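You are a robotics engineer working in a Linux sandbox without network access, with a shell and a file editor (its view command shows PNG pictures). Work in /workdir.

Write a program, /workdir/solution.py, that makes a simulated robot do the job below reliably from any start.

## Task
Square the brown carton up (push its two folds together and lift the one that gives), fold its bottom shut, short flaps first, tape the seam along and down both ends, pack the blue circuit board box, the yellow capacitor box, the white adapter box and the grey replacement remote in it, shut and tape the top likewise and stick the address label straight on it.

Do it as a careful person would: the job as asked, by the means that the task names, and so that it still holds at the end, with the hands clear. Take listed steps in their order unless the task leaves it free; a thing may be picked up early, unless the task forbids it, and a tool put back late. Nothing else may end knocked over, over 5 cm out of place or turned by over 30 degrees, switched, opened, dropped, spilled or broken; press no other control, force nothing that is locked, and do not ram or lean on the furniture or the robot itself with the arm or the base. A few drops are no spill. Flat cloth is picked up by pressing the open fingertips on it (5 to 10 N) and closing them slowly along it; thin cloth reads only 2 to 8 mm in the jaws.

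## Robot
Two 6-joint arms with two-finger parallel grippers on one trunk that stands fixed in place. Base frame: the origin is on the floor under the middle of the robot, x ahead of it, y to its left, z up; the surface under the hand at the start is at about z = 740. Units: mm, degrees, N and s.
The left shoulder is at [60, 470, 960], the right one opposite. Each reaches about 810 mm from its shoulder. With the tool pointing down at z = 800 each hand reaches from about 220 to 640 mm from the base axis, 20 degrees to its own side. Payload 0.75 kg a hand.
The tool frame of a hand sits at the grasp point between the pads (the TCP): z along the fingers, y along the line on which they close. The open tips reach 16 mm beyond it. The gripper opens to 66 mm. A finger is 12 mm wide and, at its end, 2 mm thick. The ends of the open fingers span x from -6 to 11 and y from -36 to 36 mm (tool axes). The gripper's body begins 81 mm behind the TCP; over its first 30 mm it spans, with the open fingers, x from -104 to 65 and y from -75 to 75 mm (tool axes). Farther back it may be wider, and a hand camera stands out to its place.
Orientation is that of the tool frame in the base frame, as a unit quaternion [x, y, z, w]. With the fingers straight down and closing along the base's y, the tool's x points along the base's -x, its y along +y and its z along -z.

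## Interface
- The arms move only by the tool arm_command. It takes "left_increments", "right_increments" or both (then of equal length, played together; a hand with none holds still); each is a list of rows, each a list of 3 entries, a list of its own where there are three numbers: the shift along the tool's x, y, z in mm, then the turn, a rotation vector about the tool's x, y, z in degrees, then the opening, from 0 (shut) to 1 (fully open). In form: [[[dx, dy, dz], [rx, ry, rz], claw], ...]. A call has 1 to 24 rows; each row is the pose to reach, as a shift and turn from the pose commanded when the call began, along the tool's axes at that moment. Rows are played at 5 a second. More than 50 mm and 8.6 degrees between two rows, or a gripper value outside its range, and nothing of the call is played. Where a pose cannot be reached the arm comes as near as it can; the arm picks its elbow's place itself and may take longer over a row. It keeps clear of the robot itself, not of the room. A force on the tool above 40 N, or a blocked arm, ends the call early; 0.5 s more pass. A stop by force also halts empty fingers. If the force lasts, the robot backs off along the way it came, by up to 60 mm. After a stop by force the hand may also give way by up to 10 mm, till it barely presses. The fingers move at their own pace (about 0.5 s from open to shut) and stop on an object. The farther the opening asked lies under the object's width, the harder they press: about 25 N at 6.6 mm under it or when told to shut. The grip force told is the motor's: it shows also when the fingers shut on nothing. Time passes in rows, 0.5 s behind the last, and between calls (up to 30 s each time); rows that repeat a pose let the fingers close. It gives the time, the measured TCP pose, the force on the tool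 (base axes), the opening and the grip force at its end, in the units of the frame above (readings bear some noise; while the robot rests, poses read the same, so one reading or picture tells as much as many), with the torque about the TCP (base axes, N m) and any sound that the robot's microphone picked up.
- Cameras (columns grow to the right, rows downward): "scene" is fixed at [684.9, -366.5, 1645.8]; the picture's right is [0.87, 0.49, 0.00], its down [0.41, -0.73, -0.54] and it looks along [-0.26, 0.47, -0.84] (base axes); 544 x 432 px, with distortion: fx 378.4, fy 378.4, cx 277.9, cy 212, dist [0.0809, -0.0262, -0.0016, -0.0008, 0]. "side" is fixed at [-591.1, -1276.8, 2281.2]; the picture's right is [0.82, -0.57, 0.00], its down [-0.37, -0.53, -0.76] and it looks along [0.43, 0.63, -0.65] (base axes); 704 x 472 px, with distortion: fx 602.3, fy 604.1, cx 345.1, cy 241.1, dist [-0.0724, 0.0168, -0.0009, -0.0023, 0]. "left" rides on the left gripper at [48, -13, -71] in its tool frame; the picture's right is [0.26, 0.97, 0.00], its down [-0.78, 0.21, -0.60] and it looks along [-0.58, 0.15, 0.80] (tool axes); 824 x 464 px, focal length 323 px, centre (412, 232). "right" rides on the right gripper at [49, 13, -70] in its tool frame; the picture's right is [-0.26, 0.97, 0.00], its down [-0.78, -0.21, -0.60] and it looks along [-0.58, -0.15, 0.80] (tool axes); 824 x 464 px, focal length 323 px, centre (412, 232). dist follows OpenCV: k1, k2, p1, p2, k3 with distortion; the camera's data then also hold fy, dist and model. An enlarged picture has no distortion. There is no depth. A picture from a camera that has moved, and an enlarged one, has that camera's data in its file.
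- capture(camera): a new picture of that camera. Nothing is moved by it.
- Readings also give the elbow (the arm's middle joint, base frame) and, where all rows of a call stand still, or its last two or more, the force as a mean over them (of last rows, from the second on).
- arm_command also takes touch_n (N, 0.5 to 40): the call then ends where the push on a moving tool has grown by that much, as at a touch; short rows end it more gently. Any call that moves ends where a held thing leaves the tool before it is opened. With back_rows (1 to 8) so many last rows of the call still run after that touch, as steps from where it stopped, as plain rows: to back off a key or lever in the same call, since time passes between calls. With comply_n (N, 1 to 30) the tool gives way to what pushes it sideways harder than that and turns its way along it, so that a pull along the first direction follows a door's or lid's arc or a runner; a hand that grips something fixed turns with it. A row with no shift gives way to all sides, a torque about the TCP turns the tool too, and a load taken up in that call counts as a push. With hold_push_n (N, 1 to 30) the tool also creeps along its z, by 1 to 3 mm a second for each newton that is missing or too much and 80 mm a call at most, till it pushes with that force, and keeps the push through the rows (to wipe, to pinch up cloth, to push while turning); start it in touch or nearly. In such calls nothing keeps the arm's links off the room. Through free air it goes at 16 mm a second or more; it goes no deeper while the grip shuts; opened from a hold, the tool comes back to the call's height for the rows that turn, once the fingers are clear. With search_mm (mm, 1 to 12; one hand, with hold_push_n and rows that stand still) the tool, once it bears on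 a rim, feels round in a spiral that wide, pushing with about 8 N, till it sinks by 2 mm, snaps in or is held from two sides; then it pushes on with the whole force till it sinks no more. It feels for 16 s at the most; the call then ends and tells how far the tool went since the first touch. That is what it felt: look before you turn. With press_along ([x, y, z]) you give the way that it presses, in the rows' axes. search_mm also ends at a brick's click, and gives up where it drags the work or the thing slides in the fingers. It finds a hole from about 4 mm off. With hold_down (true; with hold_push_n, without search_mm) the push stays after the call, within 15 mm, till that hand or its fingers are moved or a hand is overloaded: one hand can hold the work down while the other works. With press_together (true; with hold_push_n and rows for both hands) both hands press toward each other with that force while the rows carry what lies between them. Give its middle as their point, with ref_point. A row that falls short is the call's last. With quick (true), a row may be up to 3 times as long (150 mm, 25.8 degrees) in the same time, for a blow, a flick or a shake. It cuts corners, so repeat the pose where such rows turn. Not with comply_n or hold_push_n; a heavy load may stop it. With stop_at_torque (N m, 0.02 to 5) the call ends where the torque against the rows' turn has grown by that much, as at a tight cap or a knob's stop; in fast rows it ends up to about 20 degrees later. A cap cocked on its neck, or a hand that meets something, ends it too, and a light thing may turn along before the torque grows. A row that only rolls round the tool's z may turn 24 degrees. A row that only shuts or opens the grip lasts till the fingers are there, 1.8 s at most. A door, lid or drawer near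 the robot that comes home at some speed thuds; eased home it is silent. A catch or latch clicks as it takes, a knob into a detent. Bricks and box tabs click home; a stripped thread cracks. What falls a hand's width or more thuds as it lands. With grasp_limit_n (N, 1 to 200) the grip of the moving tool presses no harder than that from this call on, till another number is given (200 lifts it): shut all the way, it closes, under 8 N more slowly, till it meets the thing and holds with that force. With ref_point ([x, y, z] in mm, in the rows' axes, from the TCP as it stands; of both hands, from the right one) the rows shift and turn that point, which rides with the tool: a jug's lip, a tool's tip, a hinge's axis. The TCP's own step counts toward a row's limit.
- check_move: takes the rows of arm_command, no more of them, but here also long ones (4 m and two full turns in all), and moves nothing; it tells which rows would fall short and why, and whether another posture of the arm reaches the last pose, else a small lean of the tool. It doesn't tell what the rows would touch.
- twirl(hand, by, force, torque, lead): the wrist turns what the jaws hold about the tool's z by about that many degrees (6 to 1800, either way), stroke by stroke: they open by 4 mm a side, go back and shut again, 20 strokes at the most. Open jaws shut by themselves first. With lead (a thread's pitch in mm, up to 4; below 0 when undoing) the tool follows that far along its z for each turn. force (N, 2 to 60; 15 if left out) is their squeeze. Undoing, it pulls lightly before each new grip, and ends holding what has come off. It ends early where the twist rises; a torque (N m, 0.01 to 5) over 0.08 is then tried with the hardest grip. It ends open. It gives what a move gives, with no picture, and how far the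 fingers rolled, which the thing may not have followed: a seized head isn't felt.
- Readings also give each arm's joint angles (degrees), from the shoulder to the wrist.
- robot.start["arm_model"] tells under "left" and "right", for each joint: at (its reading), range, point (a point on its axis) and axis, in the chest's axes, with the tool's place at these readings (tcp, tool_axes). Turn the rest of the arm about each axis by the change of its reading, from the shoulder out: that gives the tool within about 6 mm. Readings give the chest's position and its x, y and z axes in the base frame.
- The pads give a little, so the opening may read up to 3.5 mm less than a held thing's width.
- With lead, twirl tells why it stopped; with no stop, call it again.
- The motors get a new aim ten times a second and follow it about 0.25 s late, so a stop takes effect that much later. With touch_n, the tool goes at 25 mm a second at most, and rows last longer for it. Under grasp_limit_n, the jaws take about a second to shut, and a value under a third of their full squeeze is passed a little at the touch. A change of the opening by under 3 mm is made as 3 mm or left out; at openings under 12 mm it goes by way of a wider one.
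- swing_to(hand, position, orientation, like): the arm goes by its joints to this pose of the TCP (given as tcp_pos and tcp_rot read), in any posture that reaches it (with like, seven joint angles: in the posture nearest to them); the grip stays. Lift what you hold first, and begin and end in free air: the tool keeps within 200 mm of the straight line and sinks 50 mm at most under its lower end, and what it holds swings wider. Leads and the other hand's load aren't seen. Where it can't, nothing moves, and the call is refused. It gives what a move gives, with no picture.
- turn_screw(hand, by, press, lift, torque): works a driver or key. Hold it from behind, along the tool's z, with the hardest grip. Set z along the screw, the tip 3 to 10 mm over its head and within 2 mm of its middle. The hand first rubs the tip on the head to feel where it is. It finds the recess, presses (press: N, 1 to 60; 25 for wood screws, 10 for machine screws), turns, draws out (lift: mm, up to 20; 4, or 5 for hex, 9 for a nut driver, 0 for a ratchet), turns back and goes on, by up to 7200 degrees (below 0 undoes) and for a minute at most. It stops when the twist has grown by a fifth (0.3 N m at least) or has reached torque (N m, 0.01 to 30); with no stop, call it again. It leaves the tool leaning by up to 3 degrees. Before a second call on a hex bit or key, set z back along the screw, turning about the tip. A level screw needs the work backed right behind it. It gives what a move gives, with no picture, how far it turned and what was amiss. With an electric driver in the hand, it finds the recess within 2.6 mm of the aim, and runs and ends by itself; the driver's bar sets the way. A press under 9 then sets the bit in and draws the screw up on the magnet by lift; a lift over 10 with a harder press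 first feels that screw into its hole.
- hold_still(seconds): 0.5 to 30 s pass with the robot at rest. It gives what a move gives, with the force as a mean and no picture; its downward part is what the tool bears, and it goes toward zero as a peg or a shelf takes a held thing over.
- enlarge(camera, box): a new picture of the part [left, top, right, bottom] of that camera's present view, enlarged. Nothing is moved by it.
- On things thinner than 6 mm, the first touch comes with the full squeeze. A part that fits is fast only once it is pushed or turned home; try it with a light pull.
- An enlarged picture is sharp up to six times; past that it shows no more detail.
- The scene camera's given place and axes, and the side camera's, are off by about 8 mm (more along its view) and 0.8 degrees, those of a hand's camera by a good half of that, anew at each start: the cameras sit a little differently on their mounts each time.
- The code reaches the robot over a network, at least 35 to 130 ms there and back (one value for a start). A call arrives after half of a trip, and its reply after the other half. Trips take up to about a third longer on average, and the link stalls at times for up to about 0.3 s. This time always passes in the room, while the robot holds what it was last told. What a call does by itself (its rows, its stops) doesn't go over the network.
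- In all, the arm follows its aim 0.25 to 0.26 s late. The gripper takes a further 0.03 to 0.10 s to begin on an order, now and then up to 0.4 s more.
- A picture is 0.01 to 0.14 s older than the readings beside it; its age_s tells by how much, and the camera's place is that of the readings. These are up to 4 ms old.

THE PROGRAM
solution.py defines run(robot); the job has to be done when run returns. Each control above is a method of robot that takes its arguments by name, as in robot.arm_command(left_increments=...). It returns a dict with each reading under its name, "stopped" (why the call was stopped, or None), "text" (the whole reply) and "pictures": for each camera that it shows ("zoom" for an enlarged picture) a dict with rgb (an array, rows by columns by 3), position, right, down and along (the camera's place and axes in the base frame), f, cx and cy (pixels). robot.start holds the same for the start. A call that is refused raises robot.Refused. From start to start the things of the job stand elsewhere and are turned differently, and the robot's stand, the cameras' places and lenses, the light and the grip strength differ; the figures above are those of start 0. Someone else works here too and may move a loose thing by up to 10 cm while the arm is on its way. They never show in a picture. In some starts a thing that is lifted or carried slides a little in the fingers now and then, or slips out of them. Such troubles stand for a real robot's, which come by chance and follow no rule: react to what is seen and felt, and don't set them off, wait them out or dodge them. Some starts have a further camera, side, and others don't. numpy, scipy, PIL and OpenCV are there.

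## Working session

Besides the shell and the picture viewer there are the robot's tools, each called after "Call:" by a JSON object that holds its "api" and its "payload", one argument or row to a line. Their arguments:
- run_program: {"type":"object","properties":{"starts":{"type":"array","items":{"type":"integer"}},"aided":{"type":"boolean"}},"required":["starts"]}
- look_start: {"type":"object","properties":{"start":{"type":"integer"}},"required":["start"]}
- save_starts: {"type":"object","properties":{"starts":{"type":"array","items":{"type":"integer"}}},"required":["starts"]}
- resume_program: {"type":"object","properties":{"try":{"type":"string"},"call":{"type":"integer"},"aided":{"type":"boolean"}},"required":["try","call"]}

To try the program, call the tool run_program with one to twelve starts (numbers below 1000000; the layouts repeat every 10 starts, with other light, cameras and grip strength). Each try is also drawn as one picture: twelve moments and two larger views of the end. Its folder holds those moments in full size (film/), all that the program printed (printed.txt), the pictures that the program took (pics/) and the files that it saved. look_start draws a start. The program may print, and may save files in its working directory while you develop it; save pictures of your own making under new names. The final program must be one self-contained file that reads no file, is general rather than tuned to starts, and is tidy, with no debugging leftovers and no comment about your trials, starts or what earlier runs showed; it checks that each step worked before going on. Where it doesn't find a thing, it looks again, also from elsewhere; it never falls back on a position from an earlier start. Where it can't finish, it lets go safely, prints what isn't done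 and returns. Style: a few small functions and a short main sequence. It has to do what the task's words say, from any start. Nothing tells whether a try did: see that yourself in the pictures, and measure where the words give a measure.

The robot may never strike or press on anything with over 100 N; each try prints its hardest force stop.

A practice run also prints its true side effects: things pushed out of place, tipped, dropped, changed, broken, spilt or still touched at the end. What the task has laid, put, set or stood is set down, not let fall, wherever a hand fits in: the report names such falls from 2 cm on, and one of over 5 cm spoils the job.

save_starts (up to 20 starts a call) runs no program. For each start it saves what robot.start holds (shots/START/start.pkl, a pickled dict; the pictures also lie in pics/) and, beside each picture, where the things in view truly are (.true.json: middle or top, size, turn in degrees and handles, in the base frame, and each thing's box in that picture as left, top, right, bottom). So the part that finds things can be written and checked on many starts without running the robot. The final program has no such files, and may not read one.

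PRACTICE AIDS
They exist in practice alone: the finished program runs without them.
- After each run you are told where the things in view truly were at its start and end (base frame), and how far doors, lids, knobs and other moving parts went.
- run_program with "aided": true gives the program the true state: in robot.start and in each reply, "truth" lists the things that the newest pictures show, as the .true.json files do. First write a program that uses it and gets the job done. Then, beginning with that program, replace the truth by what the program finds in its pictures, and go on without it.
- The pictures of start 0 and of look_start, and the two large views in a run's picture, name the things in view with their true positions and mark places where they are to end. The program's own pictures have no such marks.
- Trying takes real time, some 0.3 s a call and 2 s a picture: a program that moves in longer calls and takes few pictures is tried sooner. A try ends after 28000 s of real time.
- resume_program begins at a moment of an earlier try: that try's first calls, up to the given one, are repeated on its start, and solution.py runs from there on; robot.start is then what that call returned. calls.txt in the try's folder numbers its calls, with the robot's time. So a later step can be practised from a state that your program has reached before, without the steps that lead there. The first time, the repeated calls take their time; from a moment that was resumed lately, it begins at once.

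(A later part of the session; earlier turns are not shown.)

Call:
{"api": "run_program", "payload": {
  "starts": [36,100,105,106,107,122,138,139,141,143,144,159],
  "aided": true
}}

```text
start 36: the program ran to its end; ended at 2046 s after 942 calls; force stops 0; side effects: none; picture: runs/082_start36/film.png
truly, at the start (base frame, mm): blue circuit board box middle [369.0, 466.0, 753.0], turned -83.0 degrees; brown carton inside top [478.0, 229.0, 818.0], turned -96.0 degrees; yellow capacitor box middle [471.0, 470.0, 755.0], turned -104.0 degrees; white adapter box middle [558.0, 489.0, 757.0], turned -82.0 degrees; grey replacement remote middle [599.0, -285.0, 749.0], turned -13.0 degrees; address label middle [665.0, 526.0, 815.0], turned -114.0 degrees; brown carton back bottom flap middle [419.0, 84.0, 751.0], turned to 0.0 degrees (shut 90.0, open 0.0); brown carton back wall middle [508.0, 76.0, 751.0], turned to 178.0 degrees (shut 90.0, open 0.0); brown carton left bottom flap middle [441.0, 268.0, 748.0], turned to 0.0 degrees (shut 90.0, open 0.0); red tape gun middle [512.0, -129.0, 769.0], turned -13.0 degrees; brown carton front bottom flap middle [434.0, 233.0, 742.0], turned to 0.0 degrees (shut 90.0, open 0.0); brown carton back top flap middle [596.0, 67.0, 751.0], turned to 0.0 degrees (shut 90.0, open 0.0); brown carton left wall middle [525.0, 260.0, 748.0], turned to 2.0 degrees (shut 90.0, open 0.0); brown carton left top flap middle [610.0, 252.0, 748.0], turned to 0.0 degrees (shut 90.0, open 0.0)
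truly, at the end (base frame, mm): brown carton middle [452.0, 42.0, 792.0], turned 180.0 degrees; blue circuit board box middle [451.0, 120.0, 756.0], turned -90.0 degrees; brown carton inside top [452.0, 119.0, 748.0], turned 180.0 degrees; yellow capacitor box middle [523.0, 118.0, 762.0], turned -91.0 degrees; white adapter box middle [377.0, 135.0, 764.0], turned -85.0 degrees; grey replacement remote middle [447.0, 112.0, 789.0], turned -1.0 degrees; address label middle [453.0, 86.0, 845.0], turned -90.0 degrees; brown carton back top flap middle [447.0, 157.0, 843.0], turned to 90.0 degrees (shut 90.0, open 0.0); brown carton right top flap middle [376.0, 120.0, 839.0], turned to 89.9 degrees (shut 90.0, open 0.0); green polish jar middle [372.0, -538.0, 769.0], turned -90.0 degrees; brown carton back wall middle [447.0, 196.0, 792.0], turned to 92.1 degrees (shut 90.0, open 0.0); red screen brush middle [368.0, -478.0, 785.0], turned -90.0 degrees; brown carton left top flap middle [523.0, 117.0, 839.0], turned to 89.9 degrees (shut 90.0, open 0.0); brown carton front top flap middle [452.0, 80.0, 843.0], turned to 90.2 degrees (shut 90.0, open 0.0); brown carton right wall middle [338.0, 119.0, 792.0], turned to 87.9 degrees (shut 90.0, open 0.0); brown carton back bottom flap middle [447.0, 157.0, 742.0], turned to 90.0 degrees (shut 90.0, open 0.0)
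truly, parts that move: brown carton back bottom flap turns from 90 (shut) to 0 (open) degrees: 0 at the start, -2.7 to 90.4 on the way, 90 at the end; brown carton back wall turns from 90 (shut) to 0 (open) degrees: 178 at the start, 45 to 178 on the way, 92.1 at the end; brown carton left bottom flap turns from 90 (shut) to 0 (open) degrees: 0 at the start, 0 to 148.7 on the way, 89.7 at the end; brown carton front bottom flap turns from 90 (shut) to 0 (open) degrees: 0 at the start, -1.5 to 90.4 on the way, 90 at the end; brown carton back top flap turns from 90 (shut) to 0 (open) degrees: 0 at the start, -93.4 to 90.3 on the way, 90 at the end; brown carton left wall turns from 90 (shut) to 0 (open) degrees: 2 at the start, 2 to 135 on the way, 87.9 at the end; brown carton left top flap turns from 90 (shut) to 0 (open) degrees: 0 at the start, -67.4 to 122.7 on the way, 89.9 at the end; brown carton front top flap turns from 90 (shut) to 0 (open) degrees: 0 at the start, -93 to 90.3 on the way, 90.2 at the end

start 100: the program ran to its end; ended at 2272 s after 1000 calls; force stops 0; side effects: none; picture: runs/082_start100/film.png
truly, at the start (base frame, mm): brown carton middle [383.0, 173.0, 742.0], turned -71.0 degrees; blue circuit board box middle [421.0, 536.0, 753.0], turned 1.0 degrees; brown carton inside top [341.0, 158.0, 818.0], turned -71.0 degrees; yellow capacitor box middle [404.0, 434.0, 755.0], turned -85.0 degrees; white adapter box middle [517.0, 406.0, 757.0], turned -98.0 degrees; grey replacement remote middle [389.0, -308.0, 749.0], turned -174.0 degrees; address label middle [603.0, 457.0, 815.0], turned -85.0 degrees; brown carton back bottom flap middle [348.0, 2.0, 751.0], turned to 0.0 degrees (shut 90.0, open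 0.0); brown carton front bottom flap middle [299.0, 144.0, 742.0], turned to 0.0 degrees (shut 90.0, open 0.0); brown carton right bottom flap middle [363.0, -30.0, 744.0], turned to -0.0 degrees (shut 90.0, open 0.0); brown carton left bottom flap middle [292.0, 178.0, 748.0], turned to 0.0 degrees (shut 90.0, open 0.0); brown carton back wall middle [432.0, 31.0, 751.0], turned to 178.0 degrees (shut 90.0, open 0.0); brown carton left wall middle [372.0, 206.0, 748.0], turned to 2.0 degrees (shut 90.0, open 0.0); brown carton back top flap middle [516.0, 60.0, 751.0], turned to 0.0 degrees (shut 90.0, open 0.0); brown carton front top flap middle [468.0, 201.0, 742.0], turned to 0.0 degrees (shut 90.0, open 0.0); brown carton right top flap middle [524.0, 25.0, 744.0], turned to -0.0 degrees (shut 90.0, open 0.0)
truly, at the end (base frame, mm): brown carton middle [456.0, 43.0, 792.0], turned -179.0 degrees; blue circuit board box middle [451.0, 119.0, 756.0], turned -90.0 degrees; brown carton inside top [455.0, 119.0, 748.0], turned -179.0 degrees; yellow capacitor box middle [525.0, 121.0, 762.0], turned -91.0 degrees; white adapter box middle [379.0, 133.0, 764.0], turned -88.0 degrees; grey replacement remote middle [456.0, 112.0, 789.0], turned -178.0 degrees; address label middle [455.0, 86.0, 845.0], turned -88.0 degrees; brown carton back top flap middle [448.0, 158.0, 843.0], turned to 90.0 degrees (shut 90.0, open 0.0); green polish jar middle [322.0, -538.0, 769.0], turned -90.0 degrees; red screen brush middle [318.0, -478.0, 785.0], turned -90.0 degrees; brown carton right top flap middle [378.0, 120.0, 839.0], turned to 89.9 degrees (shut 90.0, open 0.0); brown carton back wall middle [448.0, 196.0, 792.0], turned to 92.4 degrees (shut 90.0, open 0.0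); brown carton left top flap middle [526.0, 119.0, 839.0], turned to 89.9 degrees (shut 90.0, open 0.0); brown carton front top flap middle [455.0, 81.0, 843.0], turned to 90.2 degrees (shut 90.0, open 0.0); brown carton right wall middle [340.0, 118.0, 792.0], turned to 87.6 degrees (shut 90.0, open 0.0); brown carton back bottom flap middle [448.0, 158.0, 742.0], turned to 90.0 degrees (shut 90.0, open 0.0)
truly, parts that move: brown carton back bottom flap turns from 90 (shut) to 0 (open) degrees: 0 at the start, -2.5 to 90.4 on the way, 90 at the end; brown carton front bottom flap turns from 90 (shut) to 0 (open) degrees: 0 at the start, -1.5 to 90.4 on the way, 90 at the end; brown carton right bottom flap turns from 90 (shut) to 0 (open) degrees: -0 at the start, -0 to 152.3 on the way, 89.7 at the end; brown carton left bottom flap turns from 90 (shut) to 0 (open) degrees: 0 at the start, 0 to 147.7 on the way, 89.7 at the end; brown carton back wall turns from 90 (shut) to 0 (open) degrees: 178 at the start, 45 to 178 on the way, 92.4 at the end; brown carton left wall turns from 90 (shut) to 0 (open) degrees: 2 at the start, 2 to 135 on the way, 87.6 at the end; brown carton back top flap turns from 90 (shut) to 0 (open) degrees: 0 at the start, -89.9 to 90.3 on the way, 90 at the end; brown carton front top flap turns from 90 (shut) to 0 (open) degrees: 0 at the start, -93.2 to 90.3 on the way, 90.2 at the end

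start 105: the program ran to its end; ended at 1983 s after 927 calls; force stops 0; side effects: none; picture: runs/082_start105/film.png
truly, at the start (base frame, mm): brown carton middle [492.0, 212.0, 742.0], turned -87.0 degrees; blue circuit board box middle [491.0, 545.0, 753.0], turned 180.0 degrees; brown carton inside top [447.0, 209.0, 818.0], turned -87.0 degrees; yellow capacitor box middle [353.0, 436.0, 755.0], turned 43.0 degrees; white adapter box middle [509.0, 401.0, 757.0], turned -34.0 degrees; grey replacement remote middle [486.0, -249.0, 749.0], turned -179.0 degrees; address label middle [653.0, 466.0, 815.0], turned -111.0 degrees; brown carton back bottom flap middle [411.0, 57.0, 751.0], turned to 0.0 degrees (shut 90.0, open 0.0); brown carton right bottom flap middle [417.0, 23.0, 744.0], turned to -0.0 degrees (shut 90.0, open 0.0); brown carton front bottom flap middle [403.0, 207.0, 742.0], turned to 0.0 degrees (shut 90.0, open 0.0); brown carton back wall middle [500.0, 62.0, 751.0], turned to 178.0 degrees (shut 90.0, open 0.0); brown carton left bottom flap middle [405.0, 242.0, 748.0], turned to 0.0 degrees (shut 90.0, open 0.0); red tape gun middle [462.0, -117.0, 769.0], turned 9.0 degrees; brown carton left wall middle [490.0, 247.0, 748.0], turned to 2.0 degrees (shut 90.0, open 0.0); brown carton back top flap middle [588.0, 67.0, 751.0], turned to 0.0 degrees (shut 90.0, open 0.0); brown carton right top flap middle [586.0, 31.0, 744.0], turned to -0.0 degrees (shut 90.0, open 0.0)
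truly, at the end (base frame, mm): brown carton middle [454.0, 46.0, 792.0], turned -179.0 degrees; blue circuit board box middle [448.0, 122.0, 756.0], turned 90.0 degrees; brown carton inside top [453.0, 123.0, 748.0], turned -179.0 degrees; yellow capacitor box middle [522.0, 124.0, 762.0], turned 90.0 degrees; white adapter box middle [381.0, 123.0, 764.0], turned -89.0 degrees; grey replacement remote middle [455.0, 115.0, 789.0], turned -179.0 degrees; address label middle [451.0, 87.0, 845.0], turned -90.0 degrees; brown carton back top flap middle [447.0, 162.0, 843.0], turned to 90.1 degrees (shut 90.0, open 0.0); green polish jar middle [322.0, -538.0, 769.0], turned -90.0 degrees; red screen brush middle [318.0, -478.0, 785.0], turned -90.0 degrees; brown carton right top flap middle [377.0, 123.0, 839.0], turned to 89.9 degrees (shut 90.0, open 0.0); brown carton back wall middle [447.0, 200.0, 792.0], turned to 92.2 degrees (shut 90.0, open 0.0); brown carton front top flap middle [454.0, 84.0, 843.0], turned to 90.2 degrees (shut 90.0, open 0.0); brown carton left top flap middle [524.0, 122.0, 839.0], turned to 89.9 degrees (shut 90.0, open 0.0); brown carton right wall middle [339.0, 122.0, 792.0], turned to 87.8 degrees (shut 90.0, open 0.0); brown carton back bottom flap middle [447.0, 162.0, 742.0], turned to 90.0 degrees (shut 90.0, open 0.0)
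truly, parts that move: brown carton back bottom flap turns from 90 (shut) to 0 (open) degrees: 0 at the start, -2.5 to 90.4 on the way, 90 at the end; brown carton right bottom flap turns from 90 (shut) to 0 (open) degrees: -0 at the start, -0 to 153.3 on the way, 89.7 at the end; brown carton front bottom flap turns from 90 (shut) to 0 (open) degrees: 0 at the start, -1.5 to 90.5 on the way, 90 at the end; brown carton back wall turns from 90 (shut) to 0 (open) degrees: 178 at the start, 45 to 178 on the way, 92.2 at the end; brown carton left bottom flap turns from 90 (shut) to 0 (open) degrees: 0 at the start, 0 to 147.8 on the way, 89.7 at the end; brown carton left wall turns from 90 (shut) to 0 (open) degrees: 2 at the start, 2 to 135 on the way, 87.8 at the end; brown carton back top flap turns from 90 (shut) to 0 (open) degrees: 0 at the start, -96.7 to 90.3 on the way, 90.1 at the end; brown carton right top flap turns from 90 (shut) to 0 (open) degrees: -0 at the start, -70.5 to 119.8 on the way, 89.9 at the end

start 106: the program ran to its end; ended at 1990 s after 933 calls; force stops 0; side effects: none; picture: runs/082_start106/film.png
truly, at the start (base frame, mm): brown carton middle [522.0, 225.0, 742.0], turned -96.0 degrees; blue circuit board box middle [369.0, 466.0, 753.0], turned -83.0 degrees; brown carton inside top [478.0, 229.0, 818.0], turned -96.0 degrees; yellow capacitor box middle [471.0, 470.0, 755.0], turned -104.0 degrees; white adapter box middle [558.0, 489.0, 757.0], turned -82.0 degrees; grey replacement remote middle [599.0, -285.0, 749.0], turned -13.0 degrees; address label middle [665.0, 526.0, 815.0], turned -114.0 degrees; brown carton left bottom flap middle [441.0, 268.0, 748.0], turned to 0.0 degrees (shut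 90.0, open 0.0); brown carton right bottom flap middle [420.0, 49.0, 744.0], turned to -0.0 degrees (shut 90.0, open 0.0); brown carton back bottom flap middle [419.0, 84.0, 751.0], turned to 0.0 degrees (shut 90.0, open 0.0); brown carton front bottom flap middle [434.0, 233.0, 742.0], turned to 0.0 degrees (shut 90.0, open 0.0); brown carton left wall middle [525.0, 260.0, 748.0], turned to 2.0 degrees (shut 90.0, open 0.0); brown carton right wall middle [504.0, 40.0, 744.0], turned to 2.0 degrees (shut 90.0, open 0.0); brown carton back wall middle [508.0, 76.0, 751.0], turned to 178.0 degrees (shut 90.0, open 0.0); label feeder middle [688.0, 515.0, 777.0], turned -114.0 degrees; red tape gun middle [512.0, -129.0, 769.0], turned -13.0 degrees
truly, at the end (base frame, mm): brown carton middle [451.0, 43.0, 792.0], turned 179.0 degrees; blue circuit board box middle [451.0, 116.0, 756.0], turned -89.0 degrees; brown carton inside top [452.0, 120.0, 748.0], turned 179.0 degrees; yellow capacitor box middle [524.0, 119.0, 762.0], turned -89.0 degrees; white adapter box middle [379.0, 133.0, 764.0], turned -83.0 degrees; grey replacement remote middle [441.0, 106.0, 789.0], turned 1.0 degrees; address label middle [453.0, 86.0, 845.0], turned -92.0 degrees; brown carton back top flap middle [446.0, 158.0, 843.0], turned to 90.1 degrees (shut 90.0, open 0.0); brown carton right top flap middle [375.0, 122.0, 839.0], turned to 89.9 degrees (shut 90.0, open 0.0); brown carton back wall middle [446.0, 196.0, 792.0], turned to 92.5 degrees (shut 90.0, open 0.0); green polish jar middle [372.0, -538.0, 769.0], turned -90.0 degrees; red screen brush middle [368.0, -478.0, 785.0], turned -90.0 degrees; brown carton front top flap middle [451.0, 81.0, 843.0], turned to 90.2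 degrees (shut 90.0, open 0.0); brown carton left top flap middle [522.0, 117.0, 839.0], turned to 89.9 degrees (shut 90.0, open 0.0); brown carton right wall middle [337.0, 121.0, 792.0], turned to 87.5 degrees (shut 90.0, open 0.0); brown carton back bottom flap middle [446.0, 158.0, 742.0], turned to 90.0 degrees (shut 90.0, open 0.0)
truly, parts that move: brown carton left bottom flap turns from 90 (shut) to 0 (open) degrees: 0 at the start, 0 to 146.3 on the way, 89.7 at the end; brown carton right bottom flap turns from 90 (shut) to 0 (open) degrees: -0 at the start, -0 to 152.3 on the way, 89.7 at the end; brown carton back bottom flap turns from 90 (shut) to 0 (open) degrees: 0 at the start, -2.5 to 90.4 on the way, 90 at the end; brown carton front bottom flap turns from 90 (shut) to 0 (open) degrees: 0 at the start, -1.5 to 90.4 on the way, 90 at the end; brown carton left wall turns from 90 (shut) to 0 (open) degrees: 2 at the start, 2 to 135 on the way, 87.5 at the end; brown carton right wall turns from 90 (shut) to 0 (open) degrees: 2 at the start, 2 to 135 on the way, 87.5 at the end; brown carton back wall turns from 90 (shut) to 0 (open) degrees: 178 at the start, 45 to 178 on the way, 92.5 at the end; brown carton left top flap turns from 90 (shut) to 0 (open) degrees: 0 at the start, -69.4 to 122.9 on the way, 89.9 at the end

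start 107: the program ran to its end; ended at 2054 s after 976 calls; force stops 0; side effects: none; picture: runs/082_start107/film.png
truly, at the start (base frame, mm): brown carton middle [452.0, 243.0, 742.0], turned -83.0 degrees; blue circuit board box middle [336.0, 538.0, 753.0], turned 1.0 degrees; brown carton inside top [408.0, 238.0, 818.0], turned -83.0 degrees; yellow capacitor box middle [385.0, 432.0, 755.0], turned 24.0 degrees; white adapter box middle [535.0, 427.0, 757.0], turned -117.0 degrees; grey replacement remote middle [392.0, -286.0, 749.0], turned -144.0 degrees; address label middle [645.0, 498.0, 815.0], turned -76.0 degrees; brown carton back bottom flap middle [382.0, 84.0, 751.0], turned to 0.0 degrees (shut 90.0, open 0.0); brown carton right bottom flap middle [390.0, 50.0, 744.0], turned to -0.0 degrees (shut 90.0, open 0.0); brown carton back wall middle [470.0, 95.0, 751.0], turned to 178.0 degrees (shut 90.0, open 0.0); brown carton right wall middle [475.0, 60.0, 744.0], turned to 2.0 degrees (shut 90.0, open 0.0); brown carton front bottom flap middle [364.0, 233.0, 742.0], turned to 0.0 degrees (shut 90.0, open 0.0); brown carton left bottom flap middle [364.0, 268.0, 748.0], turned to 0.0 degrees (shut 90.0, open 0.0); brown carton left wall middle [448.0, 278.0, 748.0], turned to 2.0 degrees (shut 90.0, open 0.0); red tape gun middle [439.0, -129.0, 769.0], turned -5.0 degrees; brown carton left top flap middle [532.0, 288.0, 748.0], turned to 0.0 degrees (shut 90.0, open 0.0)
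truly, at the end (base frame, mm): brown carton middle [454.0, 43.0, 792.0], turned 179.0 degrees; blue circuit board box middle [451.0, 118.0, 756.0], turned -91.0 degrees; brown carton inside top [455.0, 120.0, 748.0], turned 179.0 degrees; yellow capacitor box middle [525.0, 120.0, 762.0], turned -91.0 degrees; white adapter box middle [381.0, 119.0, 764.0], turned -91.0 degrees; grey replacement remote middle [457.0, 111.0, 789.0], turned 179.0 degrees; address label middle [458.0, 88.0, 845.0], turned -90.0 degrees; brown carton back top flap middle [449.0, 158.0, 843.0], turned to 90.1 degrees (shut 90.0, open 0.0); green polish jar middle [322.0, -538.0, 769.0], turned -90.0 degrees; red screen brush middle [318.0, -478.0, 785.0], turned -90.0 degrees; brown carton right top flap middle [378.0, 122.0, 839.0], turned to 89.9 degrees (shut 90.0, open 0.0); brown carton back wall middle [449.0, 197.0, 792.0], turned to 92.5 degrees (shut 90.0, open 0.0); brown carton front top flap middle [454.0, 81.0, 843.0], turned to 90.2 degrees (shut 90.0, open 0.0); brown carton left top flap middle [525.0, 118.0, 839.0], turned to 89.9 degrees (shut 90.0, open 0.0); brown carton right wall middle [340.0, 121.0, 792.0], turned to 87.5 degrees (shut 90.0, open 0.0); brown carton back bottom flap middle [449.0, 158.0, 742.0], turned to 90.0 degrees (shut 90.0, open 0.0)
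truly, parts that move: brown carton back bottom flap turns from 90 (shut) to 0 (open) degrees: 0 at the start, -2.5 to 90.4 on the way, 90 at the end; brown carton right bottom flap turns from 90 (shut) to 0 (open) degrees: -0 at the start, -0 to 152.4 on the way, 89.7 at the end; brown carton back wall turns from 90 (shut) to 0 (open) degrees: 178 at the start, 45 to 178 on the way, 92.5 at the end; brown carton right wall turns from 90 (shut) to 0 (open) degrees: 2 at the start, 2 to 135 on the way, 87.5 at the end; brown carton front bottom flap turns from 90 (shut) to 0 (open) degrees: 0 at the start, -1.5 to 90.4 on the way, 90 at the end; brown carton left bottom flap turns from 90 (shut) to 0 (open) degrees: 0 at the start, -1.5 to 149.7 on the way, 89.7 at the end; brown carton left wall turns from 90 (shut) to 0 (open) degrees: 2 at the start, 2 to 135 on the way, 87.5 at the end; brown carton left top flap turns from 90 (shut) to 0 (open) degrees: 0 at the start, -71.9 to 122.5 on the way, 89.9 at the end

start 122: the program ran to its end; ended at 2140 s after 974 calls; force stops 0; side effects: none; picture: runs/082_start122/film.png
truly, at the start (base frame, mm): blue circuit board box middle [407.0, 483.0, 753.0], turned -96.0 degrees; brown carton inside top [460.0, 241.0, 818.0], turned -111.0 degrees; yellow capacitor box middle [521.0, 541.0, 755.0], turned 51.0 degrees; white adapter box middle [526.0, 425.0, 757.0], turned -94.0 degrees; grey replacement remote middle [469.0, -316.0, 749.0], turned 173.0 degrees; address label middle [679.0, 530.0, 815.0], turned -93.0 degrees; brown carton right bottom flap middle [357.0, 82.0, 744.0], turned to -0.0 degrees (shut 90.0, open 0.0); brown carton back bottom flap middle [366.0, 116.0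, 751.0], turned to 0.0 degrees (shut 90.0, open 0.0); brown carton back wall middle [449.0, 85.0, 751.0], turned to 178.0 degrees (shut 90.0, open 0.0); brown carton back top flap middle [532.0, 53.0, 751.0], turned to 0.0 degrees (shut 90.0, open 0.0); brown carton left bottom flap middle [435.0, 288.0, 748.0], turned to 0.0 degrees (shut 90.0, open 0.0); red tape gun middle [502.0, -151.0, 769.0], turned 0.0 degrees; brown carton front bottom flap middle [419.0, 256.0, 742.0], turned to 0.0 degrees (shut 90.0, open 0.0); brown carton left wall middle [514.0, 258.0, 748.0], turned to 2.0 degrees (shut 90.0, open 0.0); brown carton front top flap middle [585.0, 193.0, 742.0], turned to 0.0 degrees (shut 90.0, open 0.0); brown carton left top flap middle [594.0, 228.0, 748.0], turned to 0.0 degrees (shut 90.0, open 0.0)
truly, at the end (base frame, mm): brown carton middle [449.0, 50.0, 792.0], turned -179.0 degrees; blue circuit board box middle [445.0, 129.0, 756.0], turned -89.0 degrees; brown carton inside top [448.0, 126.0, 748.0], turned -179.0 degrees; yellow capacitor box middle [513.0, 128.0, 762.0], turned 92.0 degrees; white adapter box middle [372.0, 133.0, 764.0], turned -90.0 degrees; grey replacement remote middle [451.0, 117.0, 789.0], turned -180.0 degrees; address label middle [450.0, 94.0, 845.0], turned -89.0 degrees; brown carton back top flap middle [441.0, 165.0, 843.0], turned to 90.1 degrees (shut 90.0, open 0.0); brown carton right top flap middle [371.0, 127.0, 839.0], turned to 89.9 degrees (shut 90.0, open 0.0); brown carton back wall middle [440.0, 203.0, 792.0], turned to 92.4 degrees (shut 90.0, open 0.0); green polish jar middle [372.0, -538.0, 769.0], turned -90.0 degrees; red screen brush middle [368.0, -478.0, 785.0], turned -90.0 degrees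; brown carton front top flap middle [448.0, 88.0, 843.0], turned to 90.2 degrees (shut 90.0, open 0.0); brown carton left top flap middle [518.0, 126.0, 839.0], turned to 89.9 degrees (shut 90.0, open 0.0); brown carton right wall middle [333.0, 125.0, 792.0], turned to 87.6 degrees (shut 90.0, open 0.0); brown carton back bottom flap middle [441.0, 165.0, 742.0], turned to 90.0 degrees (shut 90.0, open 0.0)
truly, parts that move: brown carton right bottom flap turns from 90 (shut) to 0 (open) degrees: -0 at the start, -0 to 152.7 on the way, 89.7 at the end; brown carton back bottom flap turns from 90 (shut) to 0 (open) degrees: 0 at the start, -3.3 to 90.4 on the way, 90 at the end; brown carton back wall turns from 90 (shut) to 0 (open) degrees: 178 at the start, 45 to 178 on the way, 92.4 at the end; brown carton back top flap turns from 90 (shut) to 0 (open) degrees: 0 at the start, -95.2 to 90.3 on the way, 90.1 at the end; brown carton left bottom flap turns from 90 (shut) to 0 (open) degrees: 0 at the start, -0.7 to 145.3 on the way, 89.7 at the end; brown carton front bottom flap turns from 90 (shut) to 0 (open) degrees: 0 at the start, -1.5 to 90.4 on the way, 90 at the end; brown carton left wall turns from 90 (shut) to 0 (open) degrees: 2 at the start, 2 to 135 on the way, 87.6 at the end; brown carton front top flap turns from 90 (shut) to 0 (open) degrees: 0 at the start, -94.2 to 90.3 on the way, 90.2 at the end

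start 138: the program ran to its end; ended at 2007 s after 916 calls; force stops 0; side effects: none; picture: runs/082_start138/film.png
truly, at the start (base frame, mm): brown carton middle [412.0, 220.0, 742.0], turned -91.0 degrees; blue circuit board box middle [409.0, 531.0, 753.0], turned -24.0 degrees; brown carton inside top [367.0, 221.0, 818.0], turned -91.0 degrees; yellow capacitor box middle [395.0, 392.0, 755.0], turned -31.0 degrees; white adapter box middle [513.0, 410.0, 757.0], turned -62.0 degrees; grey replacement remote middle [383.0, -254.0, 749.0], turned 172.0 degrees; address label middle [653.0, 489.0, 815.0], turned -105.0 degrees; brown carton back bottom flap middle [321.0, 71.0, 751.0], turned to 0.0 degrees (shut 90.0, open 0.0); brown carton right bottom flap middle [325.0, 36.0, 744.0], turned to -0.0 degrees (shut 90.0, open 0.0); brown carton back wall middle [410.0, 70.0, 751.0], turned to 178.0 degrees (shut 90.0, open 0.0); brown carton right wall middle [410.0, 35.0, 744.0], turned to 2.0 degrees (shut 90.0, open 0.0); brown carton right top flap middle [494.0, 34.0, 744.0], turned to -0.0 degrees (shut 90.0, open 0.0); brown carton back top flap middle [499.0, 69.0, 751.0], turned to 0.0 degrees (shut 90.0, open 0.0); brown carton front bottom flap middle [323.0, 221.0, 742.0], turned to 0.0 degrees (shut 90.0, open 0.0); red tape gun middle [442.0, -139.0, 769.0], turned 0.0 degrees; brown carton left bottom flap middle [327.0, 256.0, 748.0], turned to 0.0 degrees (shut 90.0, open 0.0)
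truly, at the end (base frame, mm): brown carton middle [459.0, 44.0, 792.0], turned 180.0 degrees; blue circuit board box middle [455.0, 128.0, 756.0], turned -89.0 degrees; brown carton inside top [460.0, 121.0, 748.0], turned 180.0 degrees; yellow capacitor box middle [524.0, 127.0, 762.0], turned -89.0 degrees; white adapter box middle [385.0, 124.0, 764.0], turned -90.0 degrees; grey replacement remote middle [462.0, 113.0, 789.0], turned -179.0 degrees; address label middle [461.0, 91.0, 845.0], turned -90.0 degrees; brown carton back top flap middle [453.0, 160.0, 843.0], turned to 90.0 degrees (shut 90.0, open 0.0); green polish jar middle [322.0, -538.0, 769.0], turned -90.0 degrees; red screen brush middle [318.0, -478.0, 785.0], turned -90.0 degrees; brown carton right top flap middle [383.0, 123.0, 839.0], turned to 89.9 degrees (shut 90.0, open 0.0); brown carton back wall middle [453.0, 198.0, 792.0], turned to 92.5 degrees (shut 90.0, open 0.0); brown carton front top flap middle [459.0, 83.0, 843.0], turned to 90.2 degrees (shut 90.0, open 0.0); brown carton left top flap middle [530.0, 120.0, 839.0], turned to 89.9 degrees (shut 90.0, open 0.0); brown carton right wall middle [345.0, 121.0, 792.0], turned to 87.5 degrees (shut 90.0, open 0.0); brown carton back bottom flap middle [453.0, 160.0, 742.0], turned to 90.0 degrees (shut 90.0, open 0.0)
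truly, parts that move: brown carton back bottom flap turns from 90 (shut) to 0 (open) degrees: 0 at the start, -2.9 to 90.4 on the way, 90 at the end; brown carton right bottom flap turns from 90 (shut) to 0 (open) degrees: -0 at the start, -0 to 152.8 on the way, 89.7 at the end; brown carton back wall turns from 90 (shut) to 0 (open) degrees: 178 at the start, 45 to 178 on the way, 92.5 at the end; brown carton right wall turns from 90 (shut) to 0 (open) degrees: 2 at the start, 2 to 135 on the way, 87.5 at the end; brown carton right top flap turns from 90 (shut) to 0 (open) degrees: -0 at the start, -70.4 to 119.9 on the way, 89.9 at the end; brown carton back top flap turns from 90 (shut) to 0 (open) degrees: 0 at the start, -94.7 to 90.3 on the way, 90 at the end; brown carton front bottom flap turns from 90 (shut) to 0 (open) degrees: 0 at the start, -1.5 to 90.4 on the way, 90 at the end; brown carton left bottom flap turns from 90 (shut) to 0 (open) degrees: 0 at the start, -1.5 to 146.5 on the way, 89.7 at the end

start 139: the program ran to its end; ended at 2006 s after 918 calls; force stops 0; side effects: none; picture: runs/082_start139/film.png
truly, at the start (base frame, mm): brown carton middle [502.0, 215.0, 742.0], turned -90.0 degrees; blue circuit board box middle [363.0, 502.0, 753.0], turned -114.0 degrees; brown carton inside top [457.0, 215.0, 818.0], turned -90.0 degrees; yellow capacitor box middle [492.0, 550.0, 755.0], turned -37.0 degrees; white adapter box middle [484.0, 421.0, 757.0], turned -75.0 degrees; grey replacement remote middle [468.0, -314.0, 749.0], turned 9.0 degrees; address label middle [672.0, 475.0, 815.0], turned -90.0 degrees; brown carton back bottom flap middle [413.0, 65.0, 751.0], turned to 0.0 degrees (shut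 90.0, open 0.0); brown carton right bottom flap middle [417.0, 30.0, 744.0], turned to -0.0 degrees (shut 90.0, open 0.0); brown carton back wall middle [502.0, 65.0, 751.0], turned to 178.0 degrees (shut 90.0, open 0.0); brown carton right wall middle [502.0, 30.0, 744.0], turned to 2.0 degrees (shut 90.0, open 0.0); brown carton front bottom flap middle [413.0, 215.0, 742.0], turned to 0.0 degrees (shut 90.0, open 0.0); brown carton left bottom flap middle [417.0, 250.0, 748.0], turned to 0.0 degrees (shut 90.0, open 0.0); red tape gun middle [511.0, -139.0, 769.0], turned 0.0 degrees; brown carton left wall middle [502.0, 250.0, 748.0], turned to 2.0 degrees (shut 90.0, open 0.0); brown carton right top flap middle [587.0, 30.0, 744.0], turned to -0.0 degrees (shut 90.0, open 0.0)
truly, at the end (base frame, mm): brown carton middle [459.0, 43.0, 792.0], turned 180.0 degrees; blue circuit board box middle [457.0, 129.0, 756.0], turned -92.0 degrees; brown carton inside top [459.0, 120.0, 748.0], turned 180.0 degrees; yellow capacitor box middle [526.0, 132.0, 762.0], turned -93.0 degrees; white adapter box middle [383.0, 126.0, 764.0], turned -92.0 degrees; grey replacement remote middle [449.0, 112.0, 789.0], turned -1.0 degrees; address label middle [462.0, 87.0, 845.0], turned -91.0 degrees; brown carton back top flap middle [455.0, 159.0, 843.0], turned to 90.0 degrees (shut 90.0, open 0.0); green polish jar middle [372.0, -538.0, 769.0], turned -90.0 degrees; brown carton right top flap middle [383.0, 121.0, 839.0], turned to 89.8 degrees (shut 90.0, open 0.0); red screen brush middle [368.0, -478.0, 785.0], turned -90.0 degrees; brown carton back wall middle [455.0, 197.0, 792.0], turned to 91.7 degrees (shut 90.0, open 0.0); brown carton left top flap middle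 [531.0, 119.0, 839.0], turned to 89.8 degrees (shut 90.0, open 0.0); brown carton front top flap middle [459.0, 81.0, 843.0], turned to 90.1 degrees (shut 90.0, open 0.0); brown carton right wall middle [345.0, 120.0, 792.0], turned to 88.3 degrees (shut 90.0, open 0.0); brown carton back bottom flap middle [455.0, 159.0, 742.0], turned to 90.0 degrees (shut 90.0, open 0.0)
truly, parts that move: brown carton back bottom flap turns from 90 (shut) to 0 (open) degrees: 0 at the start, -2.5 to 90.4 on the way, 90 at the end; brown carton right bottom flap turns from 90 (shut) to 0 (open) degrees: -0 at the start, -0 to 152.6 on the way, 89.7 at the end; brown carton back wall turns from 90 (shut) to 0 (open) degrees: 178 at the start, 45 to 178 on the way, 91.7 at the end; brown carton right wall turns from 90 (shut) to 0 (open) degrees: 2 at the start, 2 to 135 on the way, 88.3 at the end; brown carton front bottom flap turns from 90 (shut) to 0 (open) degrees: 0 at the start, -1.5 to 90.4 on the way, 90 at the end; brown carton left bottom flap turns from 90 (shut) to 0 (open) degrees: 0 at the start, 0 to 147.8 on the way, 89.7 at the end; brown carton left wall turns from 90 (shut) to 0 (open) degrees: 2 at the start, 2 to 135 on the way, 88.3 at the end; brown carton right top flap turns from 90 (shut) to 0 (open) degrees: -0 at the start, -68.8 to 119.9 on the way, 89.8 at the end

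start 141: the program ran to its end; ended at 1976 s after 922 calls; force stops 0; side effects: none; picture: runs/082_start141/film.png
truly, at the start (base frame, mm): brown carton middle [434.0, 219.0, 742.0], turned -74.0 degrees; blue circuit board box middle [374.0, 432.0, 753.0], turned -88.0 degrees; brown carton inside top [391.0, 206.0, 818.0], turned -74.0 degrees; yellow capacitor box middle [481.0, 403.0, 755.0], turned 22.0 degrees; white adapter box middle [512.0, 499.0, 757.0], turned 14.0 degrees; grey replacement remote middle [482.0, -283.0, 749.0], turned -173.0 degrees; address label middle [688.0, 493.0, 815.0], turned -123.0 degrees; brown carton back bottom flap middle [391.0, 50.0, 751.0], turned to 0.0 degrees (shut 90.0, open 0.0); brown carton front bottom flap middle [349.0, 194.0, 742.0], turned to 0.0 degrees (shut 90.0, open 0.0); brown carton left bottom flap middle [343.0, 228.0, 748.0], turned to 0.0 degrees (shut 90.0, open 0.0); brown carton back wall middle [477.0, 75.0, 751.0], turned to 178.0 degrees (shut 90.0, open 0.0); brown carton right wall middle [487.0, 41.0, 744.0], turned to 2.0 degrees (shut 90.0, open 0.0); brown carton left wall middle [424.0, 253.0, 748.0], turned to 2.0 degrees (shut 90.0, open 0.0); brown carton back top flap middle [562.0, 100.0, 751.0], turned to 0.0 degrees (shut 90.0, open 0.0); red tape gun middle [497.0, -148.0, 769.0], turned 11.0 degrees; brown carton front top flap middle [519.0, 244.0, 742.0], turned to 0.0 degrees (shut 90.0, open 0.0)
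truly, at the end (base frame, mm): brown carton middle [451.0, 50.0, 792.0], turned 180.0 degrees; blue circuit board box middle [448.0, 131.0, 756.0], turned -90.0 degrees; brown carton inside top [452.0, 127.0, 748.0], turned 180.0 degrees; yellow capacitor box middle [516.0, 126.0, 762.0], turned -89.0 degrees; white adapter box middle [377.0, 126.0, 764.0], turned -90.0 degrees; grey replacement remote middle [454.0, 119.0, 789.0], turned 179.0 degrees; address label middle [454.0, 97.0, 845.0], turned -91.0 degrees; brown carton back top flap middle [446.0, 166.0, 843.0], turned to 90.1 degrees (shut 90.0, open 0.0); brown carton right top flap middle [375.0, 129.0, 839.0], turned to 89.9 degrees (shut 90.0, open 0.0); green polish jar middle [372.0, -538.0, 769.0], turned -90.0 degrees; red screen brush middle [368.0, -478.0, 785.0], turned -90.0 degrees; brown carton back wall middle [446.0, 204.0, 792.0], turned to 92.4 degrees (shut 90.0, open 0.0); brown carton front top flap middle [451.0, 88.0, 843.0], turned to 90.2 degrees (shut 90.0, open 0.0); brown carton left top flap middle [522.0, 125.0, 839.0], turned to 89.9 degrees (shut 90.0, open 0.0); brown carton right wall middle [337.0, 128.0, 792.0], turned to 87.6 degrees (shut 90.0, open 0.0); brown carton back bottom flap middle [446.0, 166.0, 742.0], turned to 90.0 degrees (shut 90.0, open 0.0)
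truly, parts that move: brown carton back bottom flap turns from 90 (shut) to 0 (open) degrees: 0 at the start, -2.5 to 90.4 on the way, 90 at the end; brown carton front bottom flap turns from 90 (shut) to 0 (open) degrees: 0 at the start, -1.5 to 90.3 on the way, 90 at the end; brown carton left bottom flap turns from 90 (shut) to 0 (open) degrees: 0 at the start, -0.6 to 148 on the way, 89.7 at the end; brown carton back wall turns from 90 (shut) to 0 (open) degrees: 178 at the start, 45 to 178 on the way, 92.4 at the end; brown carton right wall turns from 90 (shut) to 0 (open) degrees: 2 at the start, 2 to 135 on the way, 87.6 at the end; brown carton left wall turns from 90 (shut) to 0 (open) degrees: 2 at the start, 2 to 135 on the way, 87.6 at the end; brown carton back top flap turns from 90 (shut) to 0 (open) degrees: 0 at the start, -94.3 to 90.8 on the way, 90.1 at the end; brown carton front top flap turns from 90 (shut) to 0 (open) degrees: 0 at the start, -94.4 to 90.3 on the way, 90.2 at the end

start 143: the program ran to its end; ended at 1985 s after 918 calls; force stops 0; side effects: none; picture: runs/082_start143/film.png
truly, at the start (base frame, mm): brown carton middle [421.0, 206.0, 742.0], turned -83.0 degrees; blue circuit board box middle [354.0, 543.0, 753.0], turned 30.0 degrees; brown carton inside top [376.0, 201.0, 818.0], turned -83.0 degrees; yellow capacitor box middle [340.0, 414.0, 755.0], turned -103.0 degrees; white adapter box middle [496.0, 416.0, 757.0], turned -49.0 degrees; grey replacement remote middle [451.0, -303.0, 749.0], turned -15.0 degrees; address label middle [614.0, 496.0, 815.0], turned -73.0 degrees; brown carton back bottom flap middle [350.0, 47.0, 751.0], turned to 0.0 degrees (shut 90.0, open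 0.0); brown carton left bottom flap middle [332.0, 231.0, 748.0], turned to 0.0 degrees (shut 90.0, open 0.0); brown carton left wall middle [417.0, 241.0, 748.0], turned to 2.0 degrees (shut 90.0, open 0.0); brown carton back wall middle [438.0, 57.0, 751.0], turned to 178.0 degrees (shut 90.0, open 0.0); brown carton right wall middle [442.0, 22.0, 744.0], turned to 2.0 degrees (shut 90.0, open 0.0); brown carton front bottom flap middle [333.0, 196.0, 742.0], turned to 0.0 degrees (shut 90.0, open 0.0); brown carton left top flap middle [501.0, 251.0, 748.0], turned to 0.0 degrees (shut 90.0, open 0.0); brown carton front top flap middle [509.0, 217.0, 742.0], turned to 0.0 degrees (shut 90.0, open 0.0); red tape gun middle [466.0, -152.0, 769.0], turned 0.0 degrees
truly, at the end (base frame, mm): brown carton middle [449.0, 44.0, 792.0], turned -180.0 degrees; blue circuit board box middle [447.0, 124.0, 756.0], turned 91.0 degrees; brown carton inside top [449.0, 121.0, 748.0], turned -180.0 degrees; yellow capacitor box middle [518.0, 127.0, 762.0], turned -89.0 degrees; white adapter box middle [376.0, 123.0, 764.0], turned -90.0 degrees; grey replacement remote middle [439.0, 114.0, 789.0], turned 0.0 degrees; address label middle [449.0, 89.0, 845.0], turned -90.0 degrees; brown carton back top flap middle [442.0, 160.0, 843.0], turned to 90.1 degrees (shut 90.0, open 0.0); green polish jar middle [322.0, -538.0, 769.0], turned -90.0 degrees; red screen brush middle [318.0, -478.0, 785.0], turned -90.0 degrees; brown carton right top flap middle [372.0, 123.0, 839.0], turned to 89.9 degrees (shut 90.0, open 0.0); brown carton back wall middle [442.0, 198.0, 792.0], turned to 92.5 degrees (shut 90.0, open 0.0); brown carton left top flap middle [519.0, 120.0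, 839.0], turned to 89.9 degrees (shut 90.0, open 0.0); brown carton front top flap middle [449.0, 83.0, 843.0], turned to 90.2 degrees (shut 90.0, open 0.0); brown carton right wall middle [334.0, 121.0, 792.0], turned to 87.5 degrees (shut 90.0, open 0.0); brown carton back bottom flap middle [442.0, 160.0, 742.0], turned to 90.0 degrees (shut 90.0, open 0.0)
truly, parts that move: brown carton back bottom flap turns from 90 (shut) to 0 (open) degrees: 0 at the start, -2.9 to 90.4 on the way, 90 at the end; brown carton left bottom flap turns from 90 (shut) to 0 (open) degrees: 0 at the start, -0.9 to 146.8 on the way, 89.7 at the end; brown carton left wall turns from 90 (shut) to 0 (open) degrees: 2 at the start, 2 to 135 on the way, 87.5 at the end; brown carton back wall turns from 90 (shut) to 0 (open) degrees: 178 at the start, 45 to 178 on the way, 92.5 at the end; brown carton right wall turns from 90 (shut) to 0 (open) degrees: 2 at the start, 2 to 135 on the way, 87.5 at the end; brown carton front bottom flap turns from 90 (shut) to 0 (open) degrees: 0 at the start, -1.5 to 90.4 on the way, 90 at the end; brown carton left top flap turns from 90 (shut) to 0 (open) degrees: 0 at the start, -69.6 to 122.8 on the way, 89.9 at the end; brown carton front top flap turns from 90 (shut) to 0 (open) degrees: 0 at the start, -92.8 to 90.3 on the way, 90.2 at the end

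start 144: the program ran to its end; ended at 513 s after 327 calls; force stops 0; side effects: none; picture: runs/082_start144/film.png
truly, at the start (base frame, mm): brown carton middle [346.0, 217.0, 742.0], turned -85.0 degrees; blue circuit board box middle [347.0, 505.0, 753.0], turned 112.0 degrees; brown carton inside top [301.0, 213.0, 818.0], turned -85.0 degrees; yellow capacitor box middle [499.0, 377.0, 755.0], turned 68.0 degrees; white adapter box middle [491.0, 510.0, 757.0], turned -87.0 degrees; grey replacement remote middle [446.0, -279.0, 749.0], turned -151.0 degrees; address label middle [638.0, 473.0, 815.0], turned -58.0 degrees; brown carton back bottom flap middle [270.0, 60.0, 751.0], turned to 0.0 degrees (shut 90.0, open 0.0); brown carton back wall middle [359.0, 68.0, 751.0], turned to 178.0 degrees (shut 90.0, open 0.0); brown carton back top flap middle [447.0, 75.0, 751.0], turned to 0.0 degrees (shut 90.0, open 0.0); brown carton front bottom flap middle [257.0, 209.0, 742.0], turned to 0.0 degrees (shut 90.0, open 0.0); red tape gun middle [414.0, -108.0, 769.0], turned -6.0 degrees; brown carton left bottom flap middle [258.0, 245.0, 748.0], turned to 0.0 degrees (shut 90.0, open 0.0); brown carton left wall middle [343.0, 252.0, 748.0], turned to 2.0 degrees (shut 90.0, open 0.0); brown carton front top flap middle [434.0, 225.0, 742.0], turned to 0.0 degrees (shut 90.0, open 0.0); brown carton left top flap middle [427.0, 259.0, 748.0], turned to 0.0 degrees (shut 90.0, open 0.0)
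truly, at the end (base frame, mm): blue circuit board box middle [347.0, 505.0, 753.0], turned 112.0 degrees; brown carton inside top [301.0, 213.0, 818.0], turned -85.0 degrees; yellow capacitor box middle [499.0, 377.0, 755.0], turned 68.0 degrees; white adapter box middle [491.0, 510.0, 757.0], turned -87.0 degrees; grey replacement remote middle [446.0, -279.0, 749.0], turned -151.0 degrees; address label middle [638.0, 473.0, 815.0], turned -58.0 degrees; red screen brush middle [268.0, -478.0, 785.0], turned -90.0 degrees; brown carton left wall middle [343.0, 252.0, 748.0], turned to 2.0 degrees (shut 90.0, open 0.0); brown carton left top flap middle [427.0, 259.0, 748.0], turned to 0.0 degrees (shut 90.0, open 0.0); brown carton front top flap middle [434.0, 225.0, 742.0], turned to 0.0 degrees (shut 90.0, open 0.0); brown carton left bottom flap middle [258.0, 245.0, 748.0], turned to 0.0 degrees (shut 90.0, open 0.0); brown carton front bottom flap middle [257.0, 209.0, 742.0], turned to 0.0 degrees (shut 90.0, open 0.0); screen care caddy middle [452.0, -465.0, 755.0], turned -90.0 degrees; brown carton back wall middle [359.0, 68.0, 751.0], turned to 178.0 degrees (shut 90.0, open 0.0); brown carton back top flap middle [447.0, 75.0, 751.0], turned to 0.0 degrees (shut 90.0, open 0.0); brown carton back bottom flap middle [270.0, 60.0, 751.0], turned to 0.0 degrees (shut 90.0, open 0.0)
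truly, parts that move: brown carton back bottom flap turns from 90 (shut) to 0 (open) degrees: 0 at the start, 0 to 0 on the way, 0 at the end; brown carton back wall turns from 90 (shut) to 0 (open) degrees: 178 at the start, 178 to 178 on the way, 178 at the end; brown carton back top flap turns from 90 (shut) to 0 (open) degrees: 0 at the start, 0 to 0 on the way, 0 at the end; brown carton front bottom flap turns from 90 (shut) to 0 (open) degrees: 0 at the start, 0 to 0 on the way, 0 at the end; brown carton left bottom flap turns from 90 (shut) to 0 (open) degrees: 0 at the start, 0 to 0 on the way, 0 at the end; brown carton left wall turns from 90 (shut) to 0 (open) degrees: 2 at the start, 2 to 2 on the way, 2 at the end; brown carton front top flap turns from 90 (shut) to 0 (open) degrees: 0 at the start, 0 to 0 on the way, 0 at the end; brown carton left top flap turns from 90 (shut) to 0 (open) degrees: 0 at the start, 0 to 0 on the way, 0 at the end
TROUBLE at stage 1 513.4 given up []

start 159: the program ran to its end; ended at 2040 s after 925 calls; force stops 0; side effects: none; picture: runs/082_start159/film.png
truly, at the start (base frame, mm): brown carton middle [502.0, 215.0, 742.0], turned -90.0 degrees; blue circuit board box middle [363.0, 502.0, 753.0], turned -114.0 degrees; brown carton inside top [457.0, 215.0, 818.0], turned -90.0 degrees; yellow capacitor box middle [492.0, 550.0, 755.0], turned -37.0 degrees; white adapter box middle [484.0, 421.0, 757.0], turned -75.0 degrees; grey replacement remote middle [468.0, -314.0, 749.0], turned 9.0 degrees; address label middle [672.0, 475.0, 815.0], turned -90.0 degrees; brown carton back bottom flap middle [413.0, 65.0, 751.0], turned to 0.0 degrees (shut 90.0, open 0.0); brown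 carton right bottom flap middle [417.0, 30.0, 744.0], turned to -0.0 degrees (shut 90.0, open 0.0); brown carton back wall middle [502.0, 65.0, 751.0], turned to 178.0 degrees (shut 90.0, open 0.0); brown carton right wall middle [502.0, 30.0, 744.0], turned to 2.0 degrees (shut 90.0, open 0.0); brown carton front bottom flap middle [413.0, 215.0, 742.0], turned to 0.0 degrees (shut 90.0, open 0.0); brown carton left bottom flap middle [417.0, 250.0, 748.0], turned to 0.0 degrees (shut 90.0, open 0.0); red tape gun middle [511.0, -140.0, 769.0], turned 0.0 degrees; brown carton left wall middle [502.0, 250.0, 748.0], turned to 2.0 degrees (shut 90.0, open 0.0); brown carton back top flap middle [591.0, 65.0, 751.0], turned to 0.0 degrees (shut 90.0, open 0.0)
truly, at the end (base frame, mm): brown carton middle [462.0, 41.0, 792.0], turned 179.0 degrees; blue circuit board box middle [457.0, 121.0, 756.0], turned -90.0 degrees; brown carton inside top [462.0, 118.0, 748.0], turned 179.0 degrees; yellow capacitor box middle [528.0, 132.0, 762.0], turned -90.0 degrees; grey replacement remote middle [453.0, 109.0, 789.0], turned 0.0 degrees; address label middle [461.0, 84.0, 845.0], turned -92.0 degrees; brown carton back top flap middle [457.0, 157.0, 843.0], turned to 90.0 degrees (shut 90.0, open 0.0); brown carton right top flap middle [386.0, 120.0, 839.0], turned to 89.9 degrees (shut 90.0, open 0.0); green polish jar middle [372.0, -538.0, 769.0], turned -90.0 degrees; brown carton back wall middle [457.0, 195.0, 792.0], turned to 92.4 degrees (shut 90.0, open 0.0); red screen brush middle [368.0, -478.0, 785.0], turned -90.0 degrees; brown carton front top flap middle [462.0, 79.0, 843.0], turned to 90.2 degrees (shut 90.0, open 0.0); brown carton left top flap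 middle [533.0, 116.0, 839.0], turned to 89.9 degrees (shut 90.0, open 0.0); brown carton right wall middle [348.0, 119.0, 792.0], turned to 87.6 degrees (shut 90.0, open 0.0); brown carton back bottom flap middle [457.0, 157.0, 742.0], turned to 90.0 degrees (shut 90.0, open 0.0); brown carton left wall middle [571.0, 117.0, 792.0], turned to 87.6 degrees (shut 90.0, open 0.0)
truly, parts that move: brown carton back bottom flap turns from 90 (shut) to 0 (open) degrees: 0 at the start, -2.5 to 90.4 on the way, 90 at the end; brown carton right bottom flap turns from 90 (shut) to 0 (open) degrees: -0 at the start, -0 to 152.1 on the way, 89.7 at the end; brown carton back wall turns from 90 (shut) to 0 (open) degrees: 178 at the start, 45 to 178 on the way, 92.4 at the end; brown carton right wall turns from 90 (shut) to 0 (open) degrees: 2 at the start, 2 to 135 on the way, 87.6 at the end; brown carton front bottom flap turns from 90 (shut) to 0 (open) degrees: 0 at the start, -1.5 to 90.4 on the way, 90 at the end; brown carton left bottom flap turns from 90 (shut) to 0 (open) degrees: 0 at the start, 0 to 148 on the way, 89.7 at the end; brown carton left wall turns from 90 (shut) to 0 (open) degrees: 2 at the start, 2 to 135 on the way, 87.6 at the end; brown carton back top flap turns from 90 (shut) to 0 (open) degrees: 0 at the start, -92.5 to 90.3 on the way, 90 at the end
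```

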